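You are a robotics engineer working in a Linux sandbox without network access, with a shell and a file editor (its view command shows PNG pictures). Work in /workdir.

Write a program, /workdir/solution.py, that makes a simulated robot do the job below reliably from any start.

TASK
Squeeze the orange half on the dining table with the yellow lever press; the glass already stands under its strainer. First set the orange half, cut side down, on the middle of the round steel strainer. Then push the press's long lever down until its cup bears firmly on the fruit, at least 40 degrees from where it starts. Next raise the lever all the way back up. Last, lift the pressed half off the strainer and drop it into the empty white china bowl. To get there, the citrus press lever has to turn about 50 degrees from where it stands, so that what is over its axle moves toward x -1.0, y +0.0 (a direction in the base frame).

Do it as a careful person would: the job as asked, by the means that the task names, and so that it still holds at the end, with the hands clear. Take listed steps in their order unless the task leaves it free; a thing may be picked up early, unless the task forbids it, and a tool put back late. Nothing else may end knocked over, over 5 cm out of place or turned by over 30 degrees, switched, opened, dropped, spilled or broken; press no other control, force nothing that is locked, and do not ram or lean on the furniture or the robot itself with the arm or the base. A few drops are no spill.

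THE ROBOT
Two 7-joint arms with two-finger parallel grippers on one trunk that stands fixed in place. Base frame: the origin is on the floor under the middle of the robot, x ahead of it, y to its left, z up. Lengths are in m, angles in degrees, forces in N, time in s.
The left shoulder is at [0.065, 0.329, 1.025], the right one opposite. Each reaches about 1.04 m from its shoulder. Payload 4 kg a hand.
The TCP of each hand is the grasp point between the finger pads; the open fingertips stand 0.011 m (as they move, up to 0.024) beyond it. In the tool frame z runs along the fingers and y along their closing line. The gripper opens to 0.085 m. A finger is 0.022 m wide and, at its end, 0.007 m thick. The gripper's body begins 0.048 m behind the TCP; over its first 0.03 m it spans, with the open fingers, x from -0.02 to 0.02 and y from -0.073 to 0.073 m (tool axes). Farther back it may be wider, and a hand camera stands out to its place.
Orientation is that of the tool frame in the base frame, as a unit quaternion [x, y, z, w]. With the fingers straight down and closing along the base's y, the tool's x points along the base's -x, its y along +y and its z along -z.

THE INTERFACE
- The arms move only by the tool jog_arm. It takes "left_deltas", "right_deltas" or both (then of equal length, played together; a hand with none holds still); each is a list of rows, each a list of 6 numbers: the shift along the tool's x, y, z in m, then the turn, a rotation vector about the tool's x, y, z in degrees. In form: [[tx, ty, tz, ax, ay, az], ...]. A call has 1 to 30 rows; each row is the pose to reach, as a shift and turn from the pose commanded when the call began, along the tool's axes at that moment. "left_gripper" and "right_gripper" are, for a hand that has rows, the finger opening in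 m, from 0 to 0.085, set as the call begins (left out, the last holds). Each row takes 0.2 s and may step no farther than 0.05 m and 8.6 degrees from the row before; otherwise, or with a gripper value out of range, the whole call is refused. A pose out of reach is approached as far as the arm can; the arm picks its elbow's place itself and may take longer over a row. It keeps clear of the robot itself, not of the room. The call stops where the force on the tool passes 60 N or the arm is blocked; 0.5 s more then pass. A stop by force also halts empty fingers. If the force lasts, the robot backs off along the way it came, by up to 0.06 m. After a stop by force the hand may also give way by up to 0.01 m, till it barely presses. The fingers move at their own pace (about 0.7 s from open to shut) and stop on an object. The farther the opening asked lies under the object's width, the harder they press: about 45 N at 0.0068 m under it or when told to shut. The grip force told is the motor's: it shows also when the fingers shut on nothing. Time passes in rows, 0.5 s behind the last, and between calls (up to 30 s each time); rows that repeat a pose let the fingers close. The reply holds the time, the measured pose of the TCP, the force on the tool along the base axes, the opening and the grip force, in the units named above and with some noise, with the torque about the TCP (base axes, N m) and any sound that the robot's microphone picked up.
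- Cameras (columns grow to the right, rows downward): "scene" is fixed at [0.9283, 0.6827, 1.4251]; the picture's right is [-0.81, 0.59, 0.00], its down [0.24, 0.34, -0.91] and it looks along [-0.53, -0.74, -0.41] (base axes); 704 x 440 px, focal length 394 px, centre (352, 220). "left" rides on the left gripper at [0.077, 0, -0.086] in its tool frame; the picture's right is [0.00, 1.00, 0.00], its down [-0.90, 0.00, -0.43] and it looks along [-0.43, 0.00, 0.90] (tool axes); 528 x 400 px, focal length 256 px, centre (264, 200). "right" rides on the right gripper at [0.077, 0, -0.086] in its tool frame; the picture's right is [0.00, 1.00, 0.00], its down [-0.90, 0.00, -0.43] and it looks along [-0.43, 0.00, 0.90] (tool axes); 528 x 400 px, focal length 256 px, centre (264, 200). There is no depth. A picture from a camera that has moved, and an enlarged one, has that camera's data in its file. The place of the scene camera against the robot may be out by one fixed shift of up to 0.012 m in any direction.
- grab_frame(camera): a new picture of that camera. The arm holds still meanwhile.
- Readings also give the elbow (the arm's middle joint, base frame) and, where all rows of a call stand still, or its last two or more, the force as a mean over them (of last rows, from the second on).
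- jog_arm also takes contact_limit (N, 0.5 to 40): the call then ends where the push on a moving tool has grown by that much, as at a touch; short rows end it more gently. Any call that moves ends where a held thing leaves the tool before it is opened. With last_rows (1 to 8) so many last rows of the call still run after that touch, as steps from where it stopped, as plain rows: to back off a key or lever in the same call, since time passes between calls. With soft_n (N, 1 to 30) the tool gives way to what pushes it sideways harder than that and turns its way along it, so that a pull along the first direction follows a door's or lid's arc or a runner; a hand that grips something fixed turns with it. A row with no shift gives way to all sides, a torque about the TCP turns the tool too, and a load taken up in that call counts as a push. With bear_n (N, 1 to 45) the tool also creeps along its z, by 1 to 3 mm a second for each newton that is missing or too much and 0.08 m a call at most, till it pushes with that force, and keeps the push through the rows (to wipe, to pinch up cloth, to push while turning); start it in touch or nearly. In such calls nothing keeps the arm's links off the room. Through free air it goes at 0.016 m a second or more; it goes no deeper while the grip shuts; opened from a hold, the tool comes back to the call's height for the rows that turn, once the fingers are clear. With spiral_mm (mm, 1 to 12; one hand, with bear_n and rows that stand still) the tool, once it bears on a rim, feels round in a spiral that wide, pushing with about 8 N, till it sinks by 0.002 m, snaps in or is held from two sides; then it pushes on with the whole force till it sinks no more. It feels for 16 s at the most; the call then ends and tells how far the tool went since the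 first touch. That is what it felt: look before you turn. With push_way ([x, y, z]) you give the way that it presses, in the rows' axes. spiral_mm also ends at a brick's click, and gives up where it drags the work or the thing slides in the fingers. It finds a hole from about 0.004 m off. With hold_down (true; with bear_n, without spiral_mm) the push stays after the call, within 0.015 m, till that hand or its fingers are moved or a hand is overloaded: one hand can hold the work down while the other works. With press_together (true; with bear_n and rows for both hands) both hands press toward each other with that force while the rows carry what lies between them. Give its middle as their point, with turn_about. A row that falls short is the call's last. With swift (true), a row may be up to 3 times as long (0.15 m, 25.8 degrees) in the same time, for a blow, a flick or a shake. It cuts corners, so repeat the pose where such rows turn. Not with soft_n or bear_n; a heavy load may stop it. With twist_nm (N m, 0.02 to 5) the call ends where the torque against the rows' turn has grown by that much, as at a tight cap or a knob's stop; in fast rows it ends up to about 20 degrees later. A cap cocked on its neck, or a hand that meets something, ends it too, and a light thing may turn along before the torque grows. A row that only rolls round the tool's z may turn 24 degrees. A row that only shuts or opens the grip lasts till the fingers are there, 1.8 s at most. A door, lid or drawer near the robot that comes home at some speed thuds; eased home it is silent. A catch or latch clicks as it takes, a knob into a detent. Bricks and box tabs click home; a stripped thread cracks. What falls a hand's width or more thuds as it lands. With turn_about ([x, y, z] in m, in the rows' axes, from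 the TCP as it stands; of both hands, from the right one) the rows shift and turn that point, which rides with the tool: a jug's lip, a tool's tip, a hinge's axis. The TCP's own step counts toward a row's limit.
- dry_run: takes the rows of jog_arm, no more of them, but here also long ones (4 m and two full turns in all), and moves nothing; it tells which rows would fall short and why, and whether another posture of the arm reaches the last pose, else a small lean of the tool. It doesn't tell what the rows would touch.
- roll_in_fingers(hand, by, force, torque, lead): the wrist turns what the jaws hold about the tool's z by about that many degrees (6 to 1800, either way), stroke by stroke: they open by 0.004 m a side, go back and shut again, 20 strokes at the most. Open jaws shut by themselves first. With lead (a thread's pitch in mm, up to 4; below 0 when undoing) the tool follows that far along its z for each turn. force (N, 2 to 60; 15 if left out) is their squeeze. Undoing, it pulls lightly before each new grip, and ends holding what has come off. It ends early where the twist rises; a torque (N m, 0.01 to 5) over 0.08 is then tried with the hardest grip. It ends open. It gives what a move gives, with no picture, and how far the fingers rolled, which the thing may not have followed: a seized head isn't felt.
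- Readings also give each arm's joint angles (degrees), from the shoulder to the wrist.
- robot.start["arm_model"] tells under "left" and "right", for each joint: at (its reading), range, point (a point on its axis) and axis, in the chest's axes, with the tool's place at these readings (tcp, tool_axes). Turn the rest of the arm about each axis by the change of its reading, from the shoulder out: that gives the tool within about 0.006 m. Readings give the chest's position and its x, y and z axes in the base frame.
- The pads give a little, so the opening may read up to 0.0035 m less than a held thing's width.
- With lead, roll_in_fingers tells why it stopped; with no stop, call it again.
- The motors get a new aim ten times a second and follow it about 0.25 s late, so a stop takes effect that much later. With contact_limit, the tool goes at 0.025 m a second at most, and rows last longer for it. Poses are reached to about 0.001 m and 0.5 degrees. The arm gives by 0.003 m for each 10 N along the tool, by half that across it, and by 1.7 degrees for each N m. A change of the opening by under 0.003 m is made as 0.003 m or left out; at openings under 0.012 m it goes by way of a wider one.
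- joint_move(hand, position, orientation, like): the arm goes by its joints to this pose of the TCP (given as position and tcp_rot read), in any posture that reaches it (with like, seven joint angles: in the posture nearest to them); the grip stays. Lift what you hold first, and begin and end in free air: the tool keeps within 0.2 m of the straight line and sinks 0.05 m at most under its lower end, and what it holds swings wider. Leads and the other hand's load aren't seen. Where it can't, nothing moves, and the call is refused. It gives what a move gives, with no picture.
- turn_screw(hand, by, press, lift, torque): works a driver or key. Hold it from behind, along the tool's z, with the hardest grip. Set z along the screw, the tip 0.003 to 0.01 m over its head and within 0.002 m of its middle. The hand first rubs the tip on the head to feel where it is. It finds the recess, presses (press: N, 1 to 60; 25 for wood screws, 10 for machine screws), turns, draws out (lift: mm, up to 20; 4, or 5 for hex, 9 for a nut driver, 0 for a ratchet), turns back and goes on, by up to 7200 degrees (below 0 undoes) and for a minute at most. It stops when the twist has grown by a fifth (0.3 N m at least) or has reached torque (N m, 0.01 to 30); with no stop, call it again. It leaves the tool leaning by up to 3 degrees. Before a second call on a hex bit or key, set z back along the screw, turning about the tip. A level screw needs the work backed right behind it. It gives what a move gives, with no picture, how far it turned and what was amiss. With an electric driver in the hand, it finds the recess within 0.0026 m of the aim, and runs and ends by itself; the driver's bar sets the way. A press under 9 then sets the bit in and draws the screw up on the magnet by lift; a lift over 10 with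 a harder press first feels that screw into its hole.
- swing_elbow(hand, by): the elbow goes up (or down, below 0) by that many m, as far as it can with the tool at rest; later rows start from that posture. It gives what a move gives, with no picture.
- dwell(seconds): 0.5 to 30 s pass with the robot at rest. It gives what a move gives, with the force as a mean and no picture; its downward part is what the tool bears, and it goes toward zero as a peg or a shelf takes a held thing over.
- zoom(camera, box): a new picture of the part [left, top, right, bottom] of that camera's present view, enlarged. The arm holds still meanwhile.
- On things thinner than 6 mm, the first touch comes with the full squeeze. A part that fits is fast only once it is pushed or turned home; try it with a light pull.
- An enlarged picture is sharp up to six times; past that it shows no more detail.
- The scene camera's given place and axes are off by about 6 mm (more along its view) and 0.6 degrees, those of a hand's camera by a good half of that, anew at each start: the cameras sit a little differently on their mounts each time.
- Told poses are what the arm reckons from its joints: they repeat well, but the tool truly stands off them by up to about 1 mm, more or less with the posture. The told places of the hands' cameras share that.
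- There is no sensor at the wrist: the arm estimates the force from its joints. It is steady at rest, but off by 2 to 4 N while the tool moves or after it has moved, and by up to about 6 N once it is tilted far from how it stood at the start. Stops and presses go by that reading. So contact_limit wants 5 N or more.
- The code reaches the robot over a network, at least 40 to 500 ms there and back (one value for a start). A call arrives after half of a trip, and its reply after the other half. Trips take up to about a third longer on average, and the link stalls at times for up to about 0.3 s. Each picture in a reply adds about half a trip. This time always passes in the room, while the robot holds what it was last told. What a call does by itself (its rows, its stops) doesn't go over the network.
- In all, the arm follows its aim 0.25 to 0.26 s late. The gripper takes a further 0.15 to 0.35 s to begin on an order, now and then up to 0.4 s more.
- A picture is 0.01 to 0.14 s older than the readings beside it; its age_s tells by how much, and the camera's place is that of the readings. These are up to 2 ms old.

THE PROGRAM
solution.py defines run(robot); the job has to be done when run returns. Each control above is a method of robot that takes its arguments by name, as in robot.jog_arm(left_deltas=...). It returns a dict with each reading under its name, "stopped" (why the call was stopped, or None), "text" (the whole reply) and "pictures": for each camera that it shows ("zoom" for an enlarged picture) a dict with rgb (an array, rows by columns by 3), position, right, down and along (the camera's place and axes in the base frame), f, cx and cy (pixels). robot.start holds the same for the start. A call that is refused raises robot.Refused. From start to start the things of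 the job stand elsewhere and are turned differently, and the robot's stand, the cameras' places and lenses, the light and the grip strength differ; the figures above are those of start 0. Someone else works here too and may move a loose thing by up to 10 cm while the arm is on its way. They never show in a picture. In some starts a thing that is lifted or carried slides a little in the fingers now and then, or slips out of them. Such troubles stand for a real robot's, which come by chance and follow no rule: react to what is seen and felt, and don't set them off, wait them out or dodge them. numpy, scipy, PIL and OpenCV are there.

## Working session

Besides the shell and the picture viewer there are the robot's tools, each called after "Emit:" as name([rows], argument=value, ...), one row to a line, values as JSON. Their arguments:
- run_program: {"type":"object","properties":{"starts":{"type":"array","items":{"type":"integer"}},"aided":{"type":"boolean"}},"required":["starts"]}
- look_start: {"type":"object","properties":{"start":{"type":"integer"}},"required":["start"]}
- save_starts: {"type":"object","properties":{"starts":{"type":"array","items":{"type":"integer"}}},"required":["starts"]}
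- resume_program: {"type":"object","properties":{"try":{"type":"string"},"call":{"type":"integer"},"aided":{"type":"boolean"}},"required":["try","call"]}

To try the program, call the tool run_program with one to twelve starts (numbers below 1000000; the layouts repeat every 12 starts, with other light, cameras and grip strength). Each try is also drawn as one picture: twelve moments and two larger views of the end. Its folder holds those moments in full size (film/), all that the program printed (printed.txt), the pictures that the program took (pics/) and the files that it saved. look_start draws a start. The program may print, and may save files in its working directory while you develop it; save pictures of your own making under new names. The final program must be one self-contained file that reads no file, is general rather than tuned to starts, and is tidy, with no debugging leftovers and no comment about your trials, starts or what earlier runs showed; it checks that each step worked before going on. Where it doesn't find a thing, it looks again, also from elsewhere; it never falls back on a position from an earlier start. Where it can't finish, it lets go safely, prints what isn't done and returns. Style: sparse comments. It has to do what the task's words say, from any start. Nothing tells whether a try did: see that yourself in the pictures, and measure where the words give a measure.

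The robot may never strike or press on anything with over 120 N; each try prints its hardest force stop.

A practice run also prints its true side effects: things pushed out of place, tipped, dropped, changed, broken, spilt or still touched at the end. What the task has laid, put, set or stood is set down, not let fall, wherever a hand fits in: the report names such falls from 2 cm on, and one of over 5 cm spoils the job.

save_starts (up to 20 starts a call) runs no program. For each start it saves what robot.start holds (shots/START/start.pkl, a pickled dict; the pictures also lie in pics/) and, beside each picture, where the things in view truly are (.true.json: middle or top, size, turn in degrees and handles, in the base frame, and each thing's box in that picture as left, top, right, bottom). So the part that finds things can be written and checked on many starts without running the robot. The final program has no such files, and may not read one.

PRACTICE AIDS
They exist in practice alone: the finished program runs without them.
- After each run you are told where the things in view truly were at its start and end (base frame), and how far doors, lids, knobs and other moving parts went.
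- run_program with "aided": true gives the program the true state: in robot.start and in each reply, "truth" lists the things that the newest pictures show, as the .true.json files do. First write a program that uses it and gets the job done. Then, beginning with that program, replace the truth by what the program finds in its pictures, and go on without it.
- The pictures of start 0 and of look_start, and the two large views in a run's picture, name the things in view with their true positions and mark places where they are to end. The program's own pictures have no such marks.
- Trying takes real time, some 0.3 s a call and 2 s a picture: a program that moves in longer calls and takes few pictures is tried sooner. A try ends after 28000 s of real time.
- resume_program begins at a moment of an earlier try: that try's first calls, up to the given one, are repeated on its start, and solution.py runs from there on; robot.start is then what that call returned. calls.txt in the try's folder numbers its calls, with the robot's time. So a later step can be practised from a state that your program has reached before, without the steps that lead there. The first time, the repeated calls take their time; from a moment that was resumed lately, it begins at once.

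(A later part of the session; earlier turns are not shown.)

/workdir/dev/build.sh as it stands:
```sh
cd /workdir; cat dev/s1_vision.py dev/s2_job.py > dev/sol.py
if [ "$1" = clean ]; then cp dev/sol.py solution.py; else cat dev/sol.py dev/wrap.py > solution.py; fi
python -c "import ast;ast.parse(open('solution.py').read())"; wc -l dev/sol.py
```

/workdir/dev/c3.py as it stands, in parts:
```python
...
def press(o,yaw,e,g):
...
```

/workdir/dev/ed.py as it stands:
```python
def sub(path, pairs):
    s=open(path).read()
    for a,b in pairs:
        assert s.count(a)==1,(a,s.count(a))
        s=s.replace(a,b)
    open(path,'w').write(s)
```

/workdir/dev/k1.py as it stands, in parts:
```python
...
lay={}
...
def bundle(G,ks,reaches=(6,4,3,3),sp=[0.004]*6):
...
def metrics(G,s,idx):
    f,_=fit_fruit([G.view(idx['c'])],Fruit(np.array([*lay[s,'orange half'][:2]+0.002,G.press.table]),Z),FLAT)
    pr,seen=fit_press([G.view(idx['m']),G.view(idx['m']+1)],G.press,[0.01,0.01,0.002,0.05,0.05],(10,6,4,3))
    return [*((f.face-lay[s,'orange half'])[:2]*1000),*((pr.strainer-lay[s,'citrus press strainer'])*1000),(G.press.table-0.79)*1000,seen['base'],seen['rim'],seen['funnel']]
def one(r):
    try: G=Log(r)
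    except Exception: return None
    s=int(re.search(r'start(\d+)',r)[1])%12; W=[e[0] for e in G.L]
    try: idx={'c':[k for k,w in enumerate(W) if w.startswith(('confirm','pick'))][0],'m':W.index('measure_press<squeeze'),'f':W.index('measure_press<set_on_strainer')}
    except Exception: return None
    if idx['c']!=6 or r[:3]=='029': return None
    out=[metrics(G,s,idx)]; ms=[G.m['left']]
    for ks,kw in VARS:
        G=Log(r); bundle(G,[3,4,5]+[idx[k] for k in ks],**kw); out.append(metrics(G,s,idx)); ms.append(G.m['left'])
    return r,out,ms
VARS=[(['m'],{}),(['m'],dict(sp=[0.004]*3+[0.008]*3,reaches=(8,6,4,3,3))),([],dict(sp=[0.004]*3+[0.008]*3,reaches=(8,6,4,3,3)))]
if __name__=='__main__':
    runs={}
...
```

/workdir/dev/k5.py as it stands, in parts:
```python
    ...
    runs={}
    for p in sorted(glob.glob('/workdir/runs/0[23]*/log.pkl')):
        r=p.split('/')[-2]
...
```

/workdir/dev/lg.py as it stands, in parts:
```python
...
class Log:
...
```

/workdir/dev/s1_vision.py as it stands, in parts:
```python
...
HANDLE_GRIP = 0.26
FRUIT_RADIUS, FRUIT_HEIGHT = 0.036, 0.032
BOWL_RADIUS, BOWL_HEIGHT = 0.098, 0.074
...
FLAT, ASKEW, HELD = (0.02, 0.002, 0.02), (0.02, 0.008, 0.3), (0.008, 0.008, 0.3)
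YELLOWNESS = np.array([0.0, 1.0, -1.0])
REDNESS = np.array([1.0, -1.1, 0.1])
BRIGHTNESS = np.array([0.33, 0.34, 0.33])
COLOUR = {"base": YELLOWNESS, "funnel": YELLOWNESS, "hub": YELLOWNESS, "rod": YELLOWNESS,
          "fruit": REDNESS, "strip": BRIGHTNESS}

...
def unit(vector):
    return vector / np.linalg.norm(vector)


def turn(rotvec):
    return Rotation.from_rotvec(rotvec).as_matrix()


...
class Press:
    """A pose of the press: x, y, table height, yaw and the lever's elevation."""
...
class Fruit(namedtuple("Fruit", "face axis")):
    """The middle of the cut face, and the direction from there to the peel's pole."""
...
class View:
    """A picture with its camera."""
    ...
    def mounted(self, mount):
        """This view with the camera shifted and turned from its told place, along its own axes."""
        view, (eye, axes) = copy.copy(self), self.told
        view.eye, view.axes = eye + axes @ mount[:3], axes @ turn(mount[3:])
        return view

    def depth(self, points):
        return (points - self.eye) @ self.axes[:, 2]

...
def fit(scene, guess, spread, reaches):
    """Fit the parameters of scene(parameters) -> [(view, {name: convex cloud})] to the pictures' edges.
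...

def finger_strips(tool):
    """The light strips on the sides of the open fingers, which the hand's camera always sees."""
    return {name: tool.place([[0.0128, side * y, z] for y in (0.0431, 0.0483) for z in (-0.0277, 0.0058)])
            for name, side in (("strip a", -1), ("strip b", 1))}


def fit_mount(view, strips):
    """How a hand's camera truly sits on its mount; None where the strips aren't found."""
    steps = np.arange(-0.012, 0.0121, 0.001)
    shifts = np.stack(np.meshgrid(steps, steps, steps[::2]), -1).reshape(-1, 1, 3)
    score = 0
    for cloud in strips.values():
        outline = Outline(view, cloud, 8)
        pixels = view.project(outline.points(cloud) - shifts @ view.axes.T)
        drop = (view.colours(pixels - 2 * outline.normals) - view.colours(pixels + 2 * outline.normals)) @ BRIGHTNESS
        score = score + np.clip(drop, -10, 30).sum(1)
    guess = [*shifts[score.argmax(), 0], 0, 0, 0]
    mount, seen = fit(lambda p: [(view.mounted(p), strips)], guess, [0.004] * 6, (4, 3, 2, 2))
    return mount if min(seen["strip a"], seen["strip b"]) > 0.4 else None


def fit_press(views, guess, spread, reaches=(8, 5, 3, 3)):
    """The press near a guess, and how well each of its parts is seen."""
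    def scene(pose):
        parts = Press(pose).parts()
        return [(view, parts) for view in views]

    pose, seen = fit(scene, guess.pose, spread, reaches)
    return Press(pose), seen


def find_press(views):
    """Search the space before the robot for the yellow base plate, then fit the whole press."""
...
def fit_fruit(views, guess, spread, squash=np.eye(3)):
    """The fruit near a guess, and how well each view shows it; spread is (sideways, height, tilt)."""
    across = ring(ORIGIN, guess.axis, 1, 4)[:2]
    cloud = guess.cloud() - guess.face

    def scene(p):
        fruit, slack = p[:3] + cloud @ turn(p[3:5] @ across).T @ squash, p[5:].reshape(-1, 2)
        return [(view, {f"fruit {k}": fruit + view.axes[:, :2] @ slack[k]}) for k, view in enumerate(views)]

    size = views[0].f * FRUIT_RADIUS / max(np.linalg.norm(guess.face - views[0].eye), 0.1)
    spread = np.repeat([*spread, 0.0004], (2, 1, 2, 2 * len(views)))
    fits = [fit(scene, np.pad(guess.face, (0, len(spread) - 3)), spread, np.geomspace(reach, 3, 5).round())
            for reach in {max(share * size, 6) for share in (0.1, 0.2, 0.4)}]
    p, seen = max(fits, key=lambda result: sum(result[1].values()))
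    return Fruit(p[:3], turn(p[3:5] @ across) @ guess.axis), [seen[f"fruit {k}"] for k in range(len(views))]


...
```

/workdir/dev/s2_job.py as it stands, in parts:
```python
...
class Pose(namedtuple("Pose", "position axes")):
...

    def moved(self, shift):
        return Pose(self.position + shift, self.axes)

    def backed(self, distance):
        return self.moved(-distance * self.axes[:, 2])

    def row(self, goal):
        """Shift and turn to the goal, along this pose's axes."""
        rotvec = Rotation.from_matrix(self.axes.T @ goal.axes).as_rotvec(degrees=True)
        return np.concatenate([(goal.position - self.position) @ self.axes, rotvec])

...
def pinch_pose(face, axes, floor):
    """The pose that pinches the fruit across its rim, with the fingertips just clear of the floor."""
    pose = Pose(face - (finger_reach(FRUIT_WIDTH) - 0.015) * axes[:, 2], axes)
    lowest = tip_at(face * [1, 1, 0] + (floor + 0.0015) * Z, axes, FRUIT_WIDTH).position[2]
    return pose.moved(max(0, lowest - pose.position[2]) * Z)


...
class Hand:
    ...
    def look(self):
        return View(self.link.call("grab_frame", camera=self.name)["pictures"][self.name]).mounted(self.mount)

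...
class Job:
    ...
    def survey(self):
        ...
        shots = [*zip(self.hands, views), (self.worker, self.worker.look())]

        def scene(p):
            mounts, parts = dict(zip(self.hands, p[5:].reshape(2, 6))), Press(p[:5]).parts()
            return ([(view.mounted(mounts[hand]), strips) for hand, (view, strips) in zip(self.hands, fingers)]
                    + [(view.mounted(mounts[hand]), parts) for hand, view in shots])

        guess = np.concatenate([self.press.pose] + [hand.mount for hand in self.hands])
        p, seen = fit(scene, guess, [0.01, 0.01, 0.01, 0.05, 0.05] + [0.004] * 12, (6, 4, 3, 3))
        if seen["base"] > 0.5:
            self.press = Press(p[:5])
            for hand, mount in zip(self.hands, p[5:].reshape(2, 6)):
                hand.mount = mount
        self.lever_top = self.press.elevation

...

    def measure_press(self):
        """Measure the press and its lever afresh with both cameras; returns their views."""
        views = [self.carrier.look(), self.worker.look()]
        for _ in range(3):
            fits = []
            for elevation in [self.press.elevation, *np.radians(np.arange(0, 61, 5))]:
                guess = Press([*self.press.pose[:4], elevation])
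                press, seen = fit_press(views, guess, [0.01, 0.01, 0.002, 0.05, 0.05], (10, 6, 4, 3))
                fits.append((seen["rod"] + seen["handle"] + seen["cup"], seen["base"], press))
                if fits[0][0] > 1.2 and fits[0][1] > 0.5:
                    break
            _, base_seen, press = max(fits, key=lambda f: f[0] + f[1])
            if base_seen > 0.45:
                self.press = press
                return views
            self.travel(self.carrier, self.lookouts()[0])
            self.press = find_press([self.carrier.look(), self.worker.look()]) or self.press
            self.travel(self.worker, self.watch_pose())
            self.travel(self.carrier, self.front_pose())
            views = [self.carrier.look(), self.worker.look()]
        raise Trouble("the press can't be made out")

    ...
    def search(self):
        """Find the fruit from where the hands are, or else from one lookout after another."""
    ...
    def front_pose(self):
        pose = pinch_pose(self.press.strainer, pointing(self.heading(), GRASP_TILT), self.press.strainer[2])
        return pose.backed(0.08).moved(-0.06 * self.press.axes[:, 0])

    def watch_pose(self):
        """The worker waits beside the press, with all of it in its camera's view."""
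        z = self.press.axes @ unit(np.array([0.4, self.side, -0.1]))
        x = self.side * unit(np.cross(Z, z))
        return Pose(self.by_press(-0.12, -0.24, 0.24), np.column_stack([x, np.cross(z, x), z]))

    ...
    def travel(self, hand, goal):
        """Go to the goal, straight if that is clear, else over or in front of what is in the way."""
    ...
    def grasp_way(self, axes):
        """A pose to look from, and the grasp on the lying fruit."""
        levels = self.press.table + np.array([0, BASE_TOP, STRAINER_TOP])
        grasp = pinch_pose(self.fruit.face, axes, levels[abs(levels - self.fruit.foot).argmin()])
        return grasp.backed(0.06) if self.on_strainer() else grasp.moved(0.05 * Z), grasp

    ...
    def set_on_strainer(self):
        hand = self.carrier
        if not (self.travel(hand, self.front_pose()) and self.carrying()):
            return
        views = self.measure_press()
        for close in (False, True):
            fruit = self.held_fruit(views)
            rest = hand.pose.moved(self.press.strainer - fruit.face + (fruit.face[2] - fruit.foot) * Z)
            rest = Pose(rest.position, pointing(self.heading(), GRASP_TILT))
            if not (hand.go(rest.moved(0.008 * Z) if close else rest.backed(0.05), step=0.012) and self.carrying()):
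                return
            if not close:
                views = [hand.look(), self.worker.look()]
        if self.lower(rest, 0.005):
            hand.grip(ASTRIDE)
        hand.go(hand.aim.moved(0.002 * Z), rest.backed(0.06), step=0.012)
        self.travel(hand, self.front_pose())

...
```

```bash
cd /workdir/dev && cp s2_job.py s2_v33.py && cp s1_vision.py s1_v33.py && (python t13.py | tail -8) > /tmp/t13_before.txt; python - <<'E'
from ed import sub
sub('s1_vision.py',[
("FRUIT_RADIUS, FRUIT_HEIGHT = 0.036, 0.032","FRUIT_RADIUS = 0.036"),
("""COLOUR = {"base": YELLOWNESS, "funnel": YELLOWNESS, "hub": YELLOWNESS, "rod": YELLOWNESS,
          "fruit": REDNESS, "strip": BRIGHTNESS}""","""COLOUR = {"base": YELLOWNESS, "funnel": YELLOWNESS, "hub": YELLOWNESS, "rod": YELLOWNESS, "fruit": REDNESS}"""),
("""    def depth(self, points):
""","""    def moved(self, shift):
        view = copy.copy(self)
        view.eye = self.eye + self.axes[:, :len(shift)] @ shift
        return view

    def depth(self, points):
"""),
("""    guess = [*shifts[score.argmax(), 0], 0, 0, 0]
    mount, seen = fit(lambda p: [(view.mounted(p), strips)], guess, [0.004] * 6, (4, 3, 2, 2))
""","""    lengthwise = unit(strips["strip a"][1] - strips["strip a"][0]) @ view.axes
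    guesses = shifts[score.argmax()] + np.outer(np.linspace(-0.006, 0.006, 13), lengthwise)
    fits = [fit(lambda p: [(view.mounted(p), strips)], [*guess, 0, 0, 0], [0.004] * 6, (3, 2, 2)) for guess in guesses]
    mount, seen = max(fits, key=lambda result: sum(result[1].values()))
"""),
("""    \"\"\"The press near a guess, and how well each of its parts is seen.\"\"\"
    def scene(pose):
        parts = Press(pose).parts()
        return [(view, parts) for view in views]

    pose, seen = fit(scene, guess.pose, spread, reaches)
    return Press(pose), seen
""","""    \"\"\"The press near a guess, and how well each of its parts is seen.\"\"\"
    def scene(p):
        parts = Press(p[:5]).parts()
        return [(view, parts) for view in slackened(views, p[5:].reshape(-1, 3))]

    spread = [*spread] + [0.001] * 3 * (len(views) - 1)
    p, seen = fit(scene, np.pad(guess.pose, (0, len(spread) - 5)), spread, reaches)
    return Press(p[:5]), seen
"""),
("""def finger_strips(tool):
""","""def slackened(views, shifts):
    \"\"\"Arms misjudge their places a little, so all views give way to the first.\"\"\"
    return [views[0]] + [view.moved(shift) for view, shift in zip(views[1:], shifts)]


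def finger_strips(tool):
"""),
("""        fruit, slack = p[:3] + cloud @ turn(p[3:5] @ across).T @ squash, p[5:].reshape(-1, 2)
        return [(view, {f"fruit {k}": fruit + view.axes[:, :2] @ slack[k]}) for k, view in enumerate(views)]
""","""        fruit = p[:3] + cloud @ turn(p[3:5] @ across).T @ squash
        return [(view, {f"fruit {k}": fruit}) for k, view in enumerate(slackened(views, p[5:].reshape(-1, 2)))]
"""),
("np.repeat([*spread, 0.0004], (2, 1, 2, 2 * len(views)))","np.repeat([*spread, 0.0006], (2, 1, 2, 2 * (len(views) - 1)))"),
])
sub('s2_job.py',[
("""    def measure_press(self):
        \"\"\"Measure the press and its lever afresh with both cameras; returns their views.\"\"\"
        views = [self.carrier.look(), self.worker.look()]
        for _ in range(3):
            fits = []
""","""    def measure_press(self, *hands):
        \"\"\"Measure the press and its lever afresh, as the first hand reckons them; returns the hands' views.\"\"\"
        for least in (0.45, 0.35, 0.25):
            views, fits = [hand.look() for hand in hands], []
"""),
("[0.01, 0.01, 0.002, 0.05, 0.05], (10, 6, 4, 3))","[0.01, 0.01, 0.004, 0.05, 0.05], (12, 8, 6, 4, 3))"),
("if base_seen > 0.45:","if base_seen > least:"),
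("""            self.press = find_press([self.carrier.look(), self.worker.look()]) or self.press
            self.travel(self.worker, self.watch_pose())
            self.travel(self.carrier, self.front_pose())
            views = [self.carrier.look(), self.worker.look()]
""","""            self.press = find_press([hand.look() for hand in hands]) or self.press
            self.travel(self.worker, self.watch_pose())
            self.travel(self.carrier, self.front_pose())
"""),
("views = self.measure_press()","views = self.measure_press(hand, self.worker)"),
("            self.measure_press()\n","            self.measure_press(self.worker, self.carrier)\n"),
("""        grasp = pinch_pose(self.fruit.face, axes, levels[abs(levels - self.fruit.foot).argmin()])
""","""        level = levels[abs(levels - self.fruit.foot).argmin()]
        floor = np.clip(self.fruit.face[2], level - 0.002, level + 0.002) if self.fruit.tilt < 8 else level
        grasp = pinch_pose(self.fruit.face, axes, floor)
"""),
("[0.004] * 12, (6, 4, 3, 3))","[0.005] * 12, (6, 4, 3, 3))"),
])
E
cd .. && sh dev/build.sh && awk 'length>120{print FILENAME": "FNR}' dev/sol.py; cd dev; cat > k7.py <<'E'
from k1 import *
def one(r):
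    try: G=Log(r)
    except Exception: return None
    s=int(re.search(r'start(\d+)',r)[1])%12; W=[e[0] for e in G.L]
    if not W[6].startswith('confirm') or 'measure_press<squeeze' not in W: return None
    st={e[1]:k for k,e in enumerate(G.L) if e[0]=='start'}
    for h in H: G.m[h]=fit_mount(View(G.L[st[h]][2]),finger_strips(pose(G.L[st[h]][3],h)))
    G.press=find_press([G.view(3),G.view(4)]); S=lay[s,'citrus press strainer']; out=[*(G.press.strainer-S)*1000]
    bundle(G,[3,4,5],sp=[0.005]*6); out+=[*(G.press.strainer-S)*1000,np.degrees(G.press.elevation)-59.5]
    T=np.array([*lay[s,'orange half'][:2],0.79]); f,_=fit_fruit([G.view(6)],Fruit(T+[0.002,0.002,G.press.table-0.79],Z),FLAT)
    m=W.index('measure_press<squeeze'); n=W.index('measure_press<set_on_strainer'); out+=[*(f.face-T)*1000]; pr=G.press
    for ks in ((n,n+1),(m+1,m)):
        pr,seen=fit_press([G.view(k) for k in ks],pr,[0.01,0.01,0.004,0.05,0.05],(12,8,6,4,3)); out+=[*(pr.strainer-S)*1000,seen['base']*10]
    return r,out+[np.degrees(pr.elevation)-59.5]
if __name__=='__main__':
    runs={}
    for p in sorted(glob.glob('/workdir/runs/0[23]*/log.pkl')):
        r=p.split('/')[-2]
        if r[:3]!='029' and '026'<=r[:3]<='033': runs[r.split('_')[1]]=r
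    with Pool(2) as p: R=[x for x in p.map(one,runs.values()) if x]
    print('find xyz | bundle xyz, elev | fruit xyz | press by left xyz,seen | by right xyz, seen, elev')
    A=np.array([o for r,o in R]); row=lambda n,o:print(n.ljust(8),' '.join('%5.1f'%x for x in o))
    for n,f in (('mean',np.mean),('std',np.std),('min',np.min),('max',np.max)): row(n,f(A,0))
    for r,o in R:
        if (abs(o-A.mean(0))>3*A.std(0)).any(): row(r[4:],o)
E
python k7.py; cat /tmp/t13_before.txt; echo; python t13.py | tail -8
```

```text
1126 dev/sol.py
find xyz | bundle xyz, elev | fruit xyz | press by left xyz,seen | by right xyz, seen, elev
mean      -0.9  -1.1   0.0   0.4  -0.1   0.1  -0.1  -0.4  -0.0   0.1   0.2  -0.0  -0.3   7.5   0.4  -0.1   0.2   7.5  -0.1
std        1.6   1.4   1.4   0.5   0.8   0.7   0.2   0.7   0.5   0.8   0.7   0.5   1.3   0.4   0.5   0.8   0.7   0.3   0.2
min       -4.6  -4.4  -3.8  -0.8  -1.7  -2.3  -0.5  -3.6  -1.2  -1.9  -2.5  -1.7  -3.5   6.7  -0.8  -1.5  -2.2   6.9  -0.5
max        3.1   1.9   2.3   1.4   3.3   2.5   0.4   1.1   1.7   2.7   2.2   1.2   4.8   8.1   1.3   3.1   2.5   8.2   0.4
start25   -0.9   0.3  -0.6   0.9  -1.7   2.5  -0.1  -1.2   0.4  -0.4  -0.5  -0.4  -0.2   7.4   0.9  -1.5   2.5   7.2  -0.1
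start11   -2.8  -1.2  -2.3  -0.7   3.3  -2.3  -0.1  -1.0  -0.1  -0.4  -0.3   0.3  -2.0   6.9  -0.7   3.1  -2.2   7.4  -0.2
start3    -1.3   1.7  -3.8   0.5   0.8  -0.5   0.0   0.2   1.7   1.9   1.8   1.2   2.6   7.2   0.2   0.6   0.2   7.0  -0.1
start53   -1.7  -2.4   0.9  -0.8   0.7  -0.2  -0.2  -3.6  -0.8  -1.9  -2.5  -1.7  -3.5   6.9  -0.8   0.6   0.1   7.6  -0.2
start59   -0.7   0.7   0.8   0.0  -0.3   0.8  -0.4   1.1  -0.1   2.7   2.2  -0.2   4.8   6.9  -0.3  -0.5   1.5   6.9  -0.5
multiprocessing.pool.RemoteTraceback: 
"""
Traceback (most recent call last):
  File "/workdir/dev/t13.py", line 12, in one
    if np.linalg.norm(np.array(t['centre'])-b['centre'])<0.06: continue
                               ~^^^^^^^^^^
TypeError: 'NoneType' object is not subscriptable
"""

The above exception was the direct cause of the following exception:

Traceback (most recent call last):
  File "/workdir/dev/t13.py", line 17, in <module>
    R=sum(Pool(2).map(one,runs),[])
          ~~~~~~~~~~~^^^^^^^^^^
TypeError: 'NoneType' object is not subscriptable
multiprocessing.pool.RemoteTraceback: 
"""
Traceback (most recent call last):
  File "/workdir/dev/t13.py", line 12, in one
    if np.linalg.norm(np.array(t['centre'])-b['centre'])<0.06: continue
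                               ~^^^^^^^^^^
TypeError: 'NoneType' object is not subscriptable
"""

The above exception was the direct cause of the following exception:

Traceback (most recent call last):
  File "/workdir/dev/t13.py", line 17, in <module>
    R=sum(Pool(2).map(one,runs),[])
          ~~~~~~~~~~~^^^^^^^^^^
TypeError: 'NoneType' object is not subscriptable
```

```bash
cd /workdir && cat dev/build.sh && wc -l dev/s1_vision.py dev/s2_job.py solution.py && cat dev/s1_vision.py
```

```text
cd /workdir; cat dev/s1_vision.py dev/s2_job.py > dev/sol.py
if [ "$1" = clean ]; then cp dev/sol.py solution.py; else cat dev/sol.py dev/wrap.py > solution.py; fi
python -c "import ast;ast.parse(open('solution.py').read())"; wc -l dev/sol.py
   422 dev/s1_vision.py
   704 dev/s2_job.py
  1235 solution.py
  2361 total
"""Squeeze an orange half in a lever press, then put the pressed half into the bowl.

The hand on the fruit's side carries the fruit and steadies the press; the other works the lever.
Things are located by fitting their known shapes to the hand cameras' pictures.
"""
import copy
from collections import defaultdict, namedtuple
from contextlib import suppress
from itertools import product

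import cv2
import numpy as np
from scipy.ndimage import map_coordinates
from scipy.spatial import cKDTree
from scipy.spatial.transform import Rotation

X, Y, Z = np.eye(3)
ORIGIN = np.zeros(3)

# The press's own frame: on the table under the strainer's middle, x toward the column.
BASE_X, BASE_Y, BASE_TOP = (-0.151, 0.109), 0.085, 0.0205
STRAINER_TOP, STRAINER_RADIUS = 0.170, 0.0564
PIVOT = np.array([0.085, 0.0, 0.243])
LEVER_UP = np.radians(60)
HANDLE_GRIP = 0.26
FRUIT_RADIUS = 0.036
BOWL_RADIUS, BOWL_HEIGHT = 0.098, 0.074

# How far a fit may take the fruit from its guess: sideways, in height and in tilt.
FLAT, ASKEW, HELD = (0.02, 0.002, 0.02), (0.02, 0.008, 0.3), (0.008, 0.008, 0.3)

YELLOWNESS = np.array([0.0, 1.0, -1.0])
REDNESS = np.array([1.0, -1.1, 0.1])
BRIGHTNESS = np.array([0.33, 0.34, 0.33])
COLOUR = {"base": YELLOWNESS, "funnel": YELLOWNESS, "hub": YELLOWNESS, "rod": YELLOWNESS, "fruit": REDNESS}


# ---------------------------------------------------------------- geometry

def unit(vector):
    return vector / np.linalg.norm(vector)


def turn(rotvec):
    return Rotation.from_rotvec(rotvec).as_matrix()


def ring(centre, axis, radius, count=40):
    a = unit(np.cross(axis, Y if abs(axis[1]) < 0.9 else X))
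    t = np.linspace(0, 2 * np.pi, count, endpoint=False)[:, None]
    return centre + radius * (np.cos(t) * a + np.sin(t) * np.cross(axis, a))


def lathe(origin, axis, profile, steps=1):
    """Points on a body of revolution given as (height, radius) pairs."""
    at = np.linspace(0, len(profile) - 1, (len(profile) - 1) * steps + 1)
    heights, radii = (np.interp(at, range(len(profile)), column) for column in np.transpose(profile))
    return np.vstack([ring(origin + h * axis, axis, r) for h, r in zip(heights, radii)])


def grid(xs, ys, z):
    return np.stack(np.broadcast_arrays(xs[:, None], ys[None, :], z), -1)


def patch(centre, reach, step):
    steps = np.arange(-reach, reach + step / 2, step)
    return centre + grid(steps, steps, 0.0)


BALL = np.vstack([ring(np.sin(a) * Z, Z, np.cos(a), 16) for a in np.linspace(-np.pi / 2, np.pi / 2, 9)])
BASE = np.vstack([0.0102 * BALL + [x, y, 0.0102]
                  for x in (BASE_X[0] + 0.0102, BASE_X[1] - 0.0102) for y in (0.0102 - BASE_Y, BASE_Y - 0.0102)])
RIM = lathe(ORIGIN, Z, [(0.1695, STRAINER_RADIUS), (0.1766, STRAINER_RADIUS)])
FUNNEL = lathe(ORIGIN, Z, [(0.128, 0.011), (0.163, 0.055)])
GLASS = lathe(ORIGIN, Z, [(BASE_TOP, 0.036), (0.14, 0.036), (0.165, STRAINER_RADIUS), (0.177, STRAINER_RADIUS)], 8)
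COLUMN = lathe(PIVOT[0] * X, Z, [(BASE_TOP, 0.018), (0.255, 0.018)], 16)
HUB = lathe(PIVOT, Y, [(-0.019, 0.011), (0.019, 0.011)])
DOME = lathe(ORIGIN, Z, [(0.034 * np.sin(a) - 0.002, FRUIT_RADIUS * np.cos(a)) for a in np.linspace(0.06, 1.52, 12)])


class Press:
    """A pose of the press: x, y, table height, yaw and the lever's elevation."""

    def __init__(self, pose):
        self.pose = np.array(pose, float)
        self.origin, self.yaw, self.elevation = self.pose[:3], self.pose[3], self.pose[4]
        self.axes = turn(self.yaw * Z)
        self.table = self.origin[2]
        self.strainer = self.origin + STRAINER_TOP * Z

    def place(self, points):
        return self.origin + np.asarray(points) @ self.axes.T

    def local(self, points):
        return (points - self.origin) @ self.axes

    @staticmethod
    def lever_axes(elevation):
        """Along the lever, and the way that its end moves when it is raised."""
        c, s = np.cos(elevation), np.sin(elevation)
        return np.array([-c, 0, s]), np.array([s, 0, c])

    def lever(self, elevation, steps=1):
        along, up = self.lever_axes(elevation)
        return (lathe(PIVOT, along, [(0, 0.0072), (0.196, 0.0072)], steps),
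                lathe(PIVOT, along, [(0.196, 0.0126), (0.291, 0.0126)], steps),
                lathe(PIVOT + 0.085 * along, -up, [(0.0425, 0.0293), (0.0622, 0.0488)], steps))

    def parts(self):
        rod, handle, cup = self.lever(self.elevation)
        clouds = {"base": BASE, "funnel": FUNNEL, "hub": HUB, "rim": RIM, "rod": rod, "handle": handle, "cup": cup}
        return {name: self.place(cloud) for name, cloud in clouds.items()}

    def surface(self):
        base = grid(np.linspace(*BASE_X, 27), np.linspace(-BASE_Y, BASE_Y, 18), BASE_TOP).reshape(-1, 3)
        return self.place(np.vstack([base, GLASS, COLUMN, *self.lever(self.elevation, 12)]))

    def floor(self, points):
        """Height of the table, or of the base plate, under these points."""
        x, y, _ = np.moveaxis(self.local(points), -1, 0)
        return self.table + BASE_TOP * ((x > BASE_X[0]) & (x < BASE_X[1]) & (abs(y) < BASE_Y))


class Fruit(namedtuple("Fruit", "face axis")):
    """The middle of the cut face, and the direction from there to the peel's pole."""

    def cloud(self):
        return self.face + DOME @ Rotation.align_vectors(self.axis, Z)[0].as_matrix().T

    @property
    def tilt(self):
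        return np.degrees(np.arccos(np.clip(self.axis[2], -1, 1)))

    @property
    def foot(self):
        return self.cloud()[:, 2].min()

    def resting_on(self, spot):
        face = self.face + (spot[2] - self.foot) * Z
        return Fruit(np.append((spot - 0.012 * self.axis)[:2], face[2]), self.axis)


# ---------------------------------------------------------------- pictures

class View:
    """A picture with its camera."""

    def __init__(self, picture):
        self.told = np.array(picture["position"]), np.array([picture[k] for k in ("right", "down", "along")]).T
        self.eye, self.axes = self.told
        self.f = picture["f"]
        self.centre = np.array([picture["cx"], picture["cy"]]) - 0.5
        self.rgb = np.asarray(picture["rgb"], np.float32)
        self.size = np.array(self.rgb.shape[1::-1])

    def mounted(self, mount):
        """This view with the camera shifted and turned from its told place, along its own axes."""
        view, (eye, axes) = copy.copy(self), self.told
        view.eye, view.axes = eye + axes @ mount[:3], axes @ turn(mount[3:])
        return view

    def moved(self, shift):
        view = copy.copy(self)
        view.eye = self.eye + self.axes[:, :len(shift)] @ shift
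        return view

    def depth(self, points):
        return (points - self.eye) @ self.axes[:, 2]

    def project(self, points):
        local = (points - self.eye) @ self.axes
        return self.centre + self.f * local[..., :2] / np.maximum(local[..., 2:], 1e-3)

    def shows(self, pixels):
        return ((pixels > 2) & (pixels < self.size - 3)).all(-1)

    def colours(self, pixels):
        at = np.moveaxis(pixels[..., ::-1], -1, 0)
        return np.stack([map_coordinates(self.rgb[..., c], at, order=1, mode="nearest") for c in range(3)], -1)

    def read(self, image, points):
        """Values of an image of this view at a 2-D array of points; 0 outside the picture."""
        return cv2.remap(image.astype(np.float32), self.project(points).astype(np.float32), None, cv2.INTER_LINEAR)

    def warm(self, hues, saturation):
        """Mask of saturated pixels whose hue lies in this range, from red (0) to yellow (1)."""
        r, g, b = np.moveaxis(cv2.blur(self.rgb, (3, 3)), -1, 0)
        hue = (g - b) / np.maximum(r - b, 1)
        return (hue > hues[0]) & (hue < hues[1]) & (r - b > saturation * r) & (r > 50)


class Outline:
    """Evenly spaced samples on the silhouette of a convex point cloud."""

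    def __init__(self, view, cloud, spacing=4):
        pixels = view.project(cloud)
        hull = cv2.convexHull(pixels.astype(np.float32), returnPoints=False)[:, 0]
        after = np.roll(hull, -1)
        sides = pixels[after] - pixels[hull]
        lengths = np.linalg.norm(sides, axis=1) + 1e-9
        ends = np.cumsum(lengths)
        at = np.linspace(0, ends[-1], int(np.clip(ends[-1] / spacing, 16, 300)), endpoint=False)
        k = np.searchsorted(ends, at, side="right")
        self.view, self.polygon = view, pixels[hull].astype(np.float32)
        self.first, self.second, self.share = hull[k], after[k], 1 - ((ends[k] - at) / lengths[k])[:, None]
        self.normals = (sides / lengths[:, None])[k] @ [[0, -1], [1, 0]]
        self.pixels = view.project(self.points(cloud))

    def points(self, cloud):
        return cloud[self.first] + (cloud[self.second] - cloud[self.first]) * self.share

    def shift(self, view, cloud):
        """How far each sample moves outward with this changed view and cloud."""
        return ((view.project(self.points(cloud)) - self.pixels) * self.normals).sum(1)

    def covers(self, pixels):
        return np.array([cv2.pointPolygonTest(self.polygon, tuple(p), True) > -1.5 for p in pixels.tolist()], bool)

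    def edges(self, colour, reach):
        """Offset and strength of the edge near each sample where `colour` falls (None: any change)."""
        steps = np.arange(-reach - 2, reach + 2.1, 0.5)
        profile = self.view.colours(self.pixels[:, None] + steps[:, None] * self.normals[:, None])
        drop = (profile[:, :-6] + profile[:, 1:-5] - profile[:, 5:-1] - profile[:, 6:]) / 2
        response = np.linalg.norm(drop, axis=-1) / 2 if colour is None else drop @ colour
        steps = steps[3:-3]
        best = (response * np.exp(-0.5 * (steps / reach) ** 2))[:, 1:-1].argmax(1) + 1
        before, peak, after = (response[np.arange(len(best)), best + k] for k in (-1, 0, 1))
        shift = 0.25 * (before - after) / np.minimum(before - 2 * peak + after, -1e-6)
        return steps[best] + np.clip(shift, -0.5, 0.5), peak * (peak >= np.maximum(before, after))


def fit(scene, guess, spread, reaches):
    """Fit the parameters of scene(parameters) -> [(view, {name: convex cloud})] to the pictures' edges.

    Returns the parameters and, by name, the share of each outline that lies on an edge.
    """
    guess, spread = np.array(guess, float), np.array(spread, float)
    now, seen = guess.copy(), defaultdict(float)
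    for reach in reaches:
        marks, weights, owners = [], [], []
        for k, (view, parts) in enumerate(scene(now)):
            outlines = {name: Outline(view, cloud) for name, cloud in parts.items() if view.depth(cloud).min() > 0.02}
            for name, outline in outlines.items():
                free = view.shows(outline.pixels)
                for other in outlines.values():
                    if other is not outline:
                        free &= ~other.covers(outline.pixels)
                offset, strength = outline.edges(COLOUR.get(name.split()[0]), reach)
                marks.append((k, name, outline, offset))
                weights.append(free * np.clip((strength - 6) / 25, 0, 1))
                owners.append(np.where(free, name, ""))
        if not marks:
            return now, seen

        def misfit(parameters):
            moved = scene(parameters)
            return np.concatenate([outline.shift(moved[k][0], moved[k][1][name]) - offset
                                   for k, name, outline, offset in marks])

        weight, owner, error = np.concatenate(weights), np.concatenate(owners), misfit(now)
        slope = np.array([(misfit(now + step) - error) * 100 for step in np.diag(spread / 100)]).T
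        change = np.zeros(len(now))
        for scale in np.geomspace(reach, max(0.6, reach / 5), 8):
            weighted = slope.T * weight / (1 + ((error + slope @ change) / scale) ** 2)
            change = -np.linalg.solve(weighted @ slope + np.eye(len(now)), weighted @ error + (now - guess) / spread)
        now += change * spread
    good = (weight > 0.15) & (abs(error + slope @ change) < 1.5)
    for _, name, _, _ in marks:
        seen[name] = good[owner == name].sum() / max((owner == name).sum(), 12)
    return now, seen


def slackened(views, shifts):
    """Arms misjudge their places a little, so all views give way to the first."""
    return [views[0]] + [view.moved(shift) for view, shift in zip(views[1:], shifts)]


def finger_strips(tool):
    """The light strips on the sides of the open fingers, which the hand's camera always sees."""
    return {name: tool.place([[0.0128, side * y, z] for y in (0.0431, 0.0483) for z in (-0.0277, 0.0058)])
            for name, side in (("strip a", -1), ("strip b", 1))}


def fit_mount(view, strips):
    """How a hand's camera truly sits on its mount; None where the strips aren't found."""
    steps = np.arange(-0.012, 0.0121, 0.001)
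    shifts = np.stack(np.meshgrid(steps, steps, steps[::2]), -1).reshape(-1, 1, 3)
    score = 0
    for cloud in strips.values():
        outline = Outline(view, cloud, 8)
        pixels = view.project(outline.points(cloud) - shifts @ view.axes.T)
        drop = (view.colours(pixels - 2 * outline.normals) - view.colours(pixels + 2 * outline.normals)) @ BRIGHTNESS
        score = score + np.clip(drop, -10, 30).sum(1)
    lengthwise = unit(strips["strip a"][1] - strips["strip a"][0]) @ view.axes
    guesses = shifts[score.argmax()] + np.outer(np.linspace(-0.006, 0.006, 13), lengthwise)
    fits = [fit(lambda p: [(view.mounted(p), strips)], [*guess, 0, 0, 0], [0.004] * 6, (3, 2, 2)) for guess in guesses]
    mount, seen = max(fits, key=lambda result: sum(result[1].values()))
    return mount if min(seen["strip a"], seen["strip b"]) > 0.4 else None


def fit_press(views, guess, spread, reaches=(8, 5, 3, 3)):
    """The press near a guess, and how well each of its parts is seen."""
    def scene(p):
        parts = Press(p[:5]).parts()
        return [(view, parts) for view in slackened(views, p[5:].reshape(-1, 3))]

    spread = [*spread] + [0.001] * 3 * (len(views) - 1)
    p, seen = fit(scene, np.pad(guess.pose, (0, len(spread) - 5)), spread, reaches)
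    return Press(p[:5]), seen


def find_press(views):
    """Search the space before the robot for the yellow base plate, then fit the whole press."""
    step = 0.008
    window = patch(ORIGIN, 22 * step, step)
    kernels = {}
    for yaw in np.radians(np.arange(-48, 49, 8)):
        x, y, _ = np.moveaxis(abs(window @ turn(yaw * Z)), -1, 0)
        outside = np.maximum(x - (BASE_X[1] - BASE_X[0]) / 2, y - BASE_Y)
        kernels[yaw] = (outside < 0) * 1.0 - ((outside > 0.004) & (outside < 0.03))
    yellow = [view.warm((0.56, 0.95), 0.55) - 0.3 for view in views]
    best = (-np.inf,)
    for height in np.arange(0.55, 1.02, 0.01):
        points = grid(np.arange(0.3, 1.1, step), np.arange(-0.7, 0.7, step), height)
        plan = sum(view.read(mask, points) for view, mask in zip(views, yellow))
        for yaw, kernel in kernels.items():
            score = cv2.filter2D(plan, -1, kernel, borderType=cv2.BORDER_CONSTANT)
            if score.max() > best[0]:
                best = score.max(), points.reshape(-1, 3)[score.argmax()], yaw
    _, middle, yaw = best
    guess = Press([*(middle - turn(yaw * Z) @ [np.mean(BASE_X), 0, BASE_TOP / 2]), yaw, LEVER_UP])
    press, seen = fit_press(views, guess, [0.02, 0.02, 0.02, 0.1, 0.02], (12, 8, 5, 4))
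    return press if seen["base"] > 0.3 else None


def fit_fruit(views, guess, spread, squash=np.eye(3)):
    """The fruit near a guess, and how well each view shows it; spread is (sideways, height, tilt)."""
    across = ring(ORIGIN, guess.axis, 1, 4)[:2]
    cloud = guess.cloud() - guess.face

    def scene(p):
        fruit = p[:3] + cloud @ turn(p[3:5] @ across).T @ squash
        return [(view, {f"fruit {k}": fruit}) for k, view in enumerate(slackened(views, p[5:].reshape(-1, 2)))]

    size = views[0].f * FRUIT_RADIUS / max(np.linalg.norm(guess.face - views[0].eye), 0.1)
    spread = np.repeat([*spread, 0.0006], (2, 1, 2, 2 * (len(views) - 1)))
    fits = [fit(scene, np.pad(guess.face, (0, len(spread) - 3)), spread, np.geomspace(reach, 3, 5).round())
            for reach in {max(share * size, 6) for share in (0.1, 0.2, 0.4)}]
    p, seen = max(fits, key=lambda result: sum(result[1].values()))
    return Fruit(p[:3], turn(p[3:5] @ across) @ guess.axis), [seen[f"fruit {k}"] for k in range(len(views))]


def blob_scores(view, places):
    """How much the view shows an orange blob of the fruit's size at each place."""
    centres = places + 0.015 * Z
    rays = centres - view.eye
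    first = np.cross(rays, view.axes[:, 1])
    first, second = (a / np.linalg.norm(a, axis=1, keepdims=True) for a in (first, np.cross(rays, first)))
    t = np.linspace(0, 2 * np.pi, 16, endpoint=False)[:, None]
    around = np.cos(t) * first[:, None] + np.sin(t) * second[:, None]
    inner, outer = centres[:, None] + 0.022 * around, centres[:, None] + 0.040 * around
    redness = cv2.blur(view.rgb, (3, 3)) @ REDNESS
    contrast = np.clip(view.read(redness, inner) - view.read(redness, outer), -60, 60)
    contrast *= view.shows(view.project(outer)) & (view.depth(outer) > 0.06)
    return np.maximum(contrast.mean(1), 0) * view.read(view.warm((0.3, 0.76), 0.6), inner).mean(1)


def find_fruit(views, places):
    """The fruit resting at one of the places. Two views have to agree, unless one shows it lying flat."""
    scores, spots = sum(np.sqrt(blob_scores(view, places)) for view in views), []
    while len(spots) < 4 and scores.max() > 3:
        offsets = places - places[scores.argmax()]
        near = np.linalg.norm(offsets, axis=1) < 0.05
        spots.append(places[near & (offsets[:, 2] == 0) & (scores > 0.85 * scores.max())].mean(0))
        scores[near] = 0
    best, best_score, levels = None, 0.6, np.unique(places[:, 2])
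    leaning = [unit(lean + up * Z) for up in (1, -1, 0) for lean in ring(ORIGIN, Z, 0.55, 6)]
    for axis in [Z, *leaning]:
        flat = axis is Z
        for spot in spots:
            fruit, seen = fit_fruit(views, Fruit(spot, axis).resting_on(spot), FLAT if flat else ASKEW)
            second, first = sorted([0, *seen])[-2:]
            score = max((first + second) / 2 + 0.08, 0.53 + first / 10) if flat else (first + second) / 2
            if score > best_score and (flat or fruit.tilt > 5) and abs(fruit.foot - levels).min() < 0.007:
                best, best_score = fruit, score
        if flat and best_score > 0.85:
            break
    return best


def find_in_bowl(view, bowl):
    """The fruit in the bowl, seen from above; too little of its outline shows there for a fit."""
    places = patch(bowl + 0.004 * Z, 0.044, 0.002).reshape(-1, 3)
    scores = blob_scores(view, places)
    if scores.max() < 20 or unit(view.eye - bowl)[2] < 0.8:
        return None
    return Fruit(places[scores > 0.85 * scores.max()].mean(0), Z)


def find_bowl(view, table, least=0.73):
    """The middle of the bowl's foot: in the plane of its rim it is a plain white disc with a dark edge."""
    step = 0.003
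    points = grid(np.arange(0.3, 1.15, step), np.arange(-0.8, 0.8, step), table + BOWL_HEIGHT)
    known = cv2.erode(~view.warm((0.3, 0.6), 0.75) * 1.0, np.ones((5, 5)))
    known[int(view.centre[1] + 0.12 * view.f):] = 0  # the fingers
    known = (view.read(known, points) > 0.99).astype(np.float32)
    rgb = view.read(view.rgb, points) + 1
    red, light = rgb[..., 0], rgb.max(-1)
    marked = red < 0.75 * cv2.morphologyEx(red, cv2.MORPH_CLOSE, np.ones((9, 9)))
    plain = known * ((rgb.min(-1) > 0.55 * light) & (light > 0.35 * np.percentile(view.rgb, 97)) & ~marked)
    darkest = cv2.erode(light, np.ones((3, 3)))
    edged = visible = 0
    for way in ring(ORIGIN, Z, 1, 48)[:, :2]:
        flange, edge = (tuple(-np.round(way * r / step).astype(int)) for r in (BOWL_RADIUS - 0.012, BOWL_RADIUS))
        drop = 1 - np.roll(darkest, edge, (0, 1)) / np.roll(light, flange, (0, 1))
        both = np.roll(known, edge, (0, 1)) * np.roll(known, flange, (0, 1))
        edged = edged + both * np.roll(plain, flange, (0, 1)) * np.clip((drop - 0.14) / 0.1, 0, 1) / 48
        visible = visible + both / 48
    disc = np.linalg.norm(patch(ORIGIN, 28 * step, step), axis=-1) < BOWL_RADIUS - 0.015
    white, inside = (cv2.filter2D(m, -1, disc / disc.sum(), borderType=cv2.BORDER_CONSTANT) for m in (plain, known))
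    score = edged / np.maximum(visible, 0.7) * (white / np.maximum(inside, 0.5)) ** 2
    return points.reshape(-1, 3)[score.argmax()] - BOWL_HEIGHT * Z if score.max() > least else None
```

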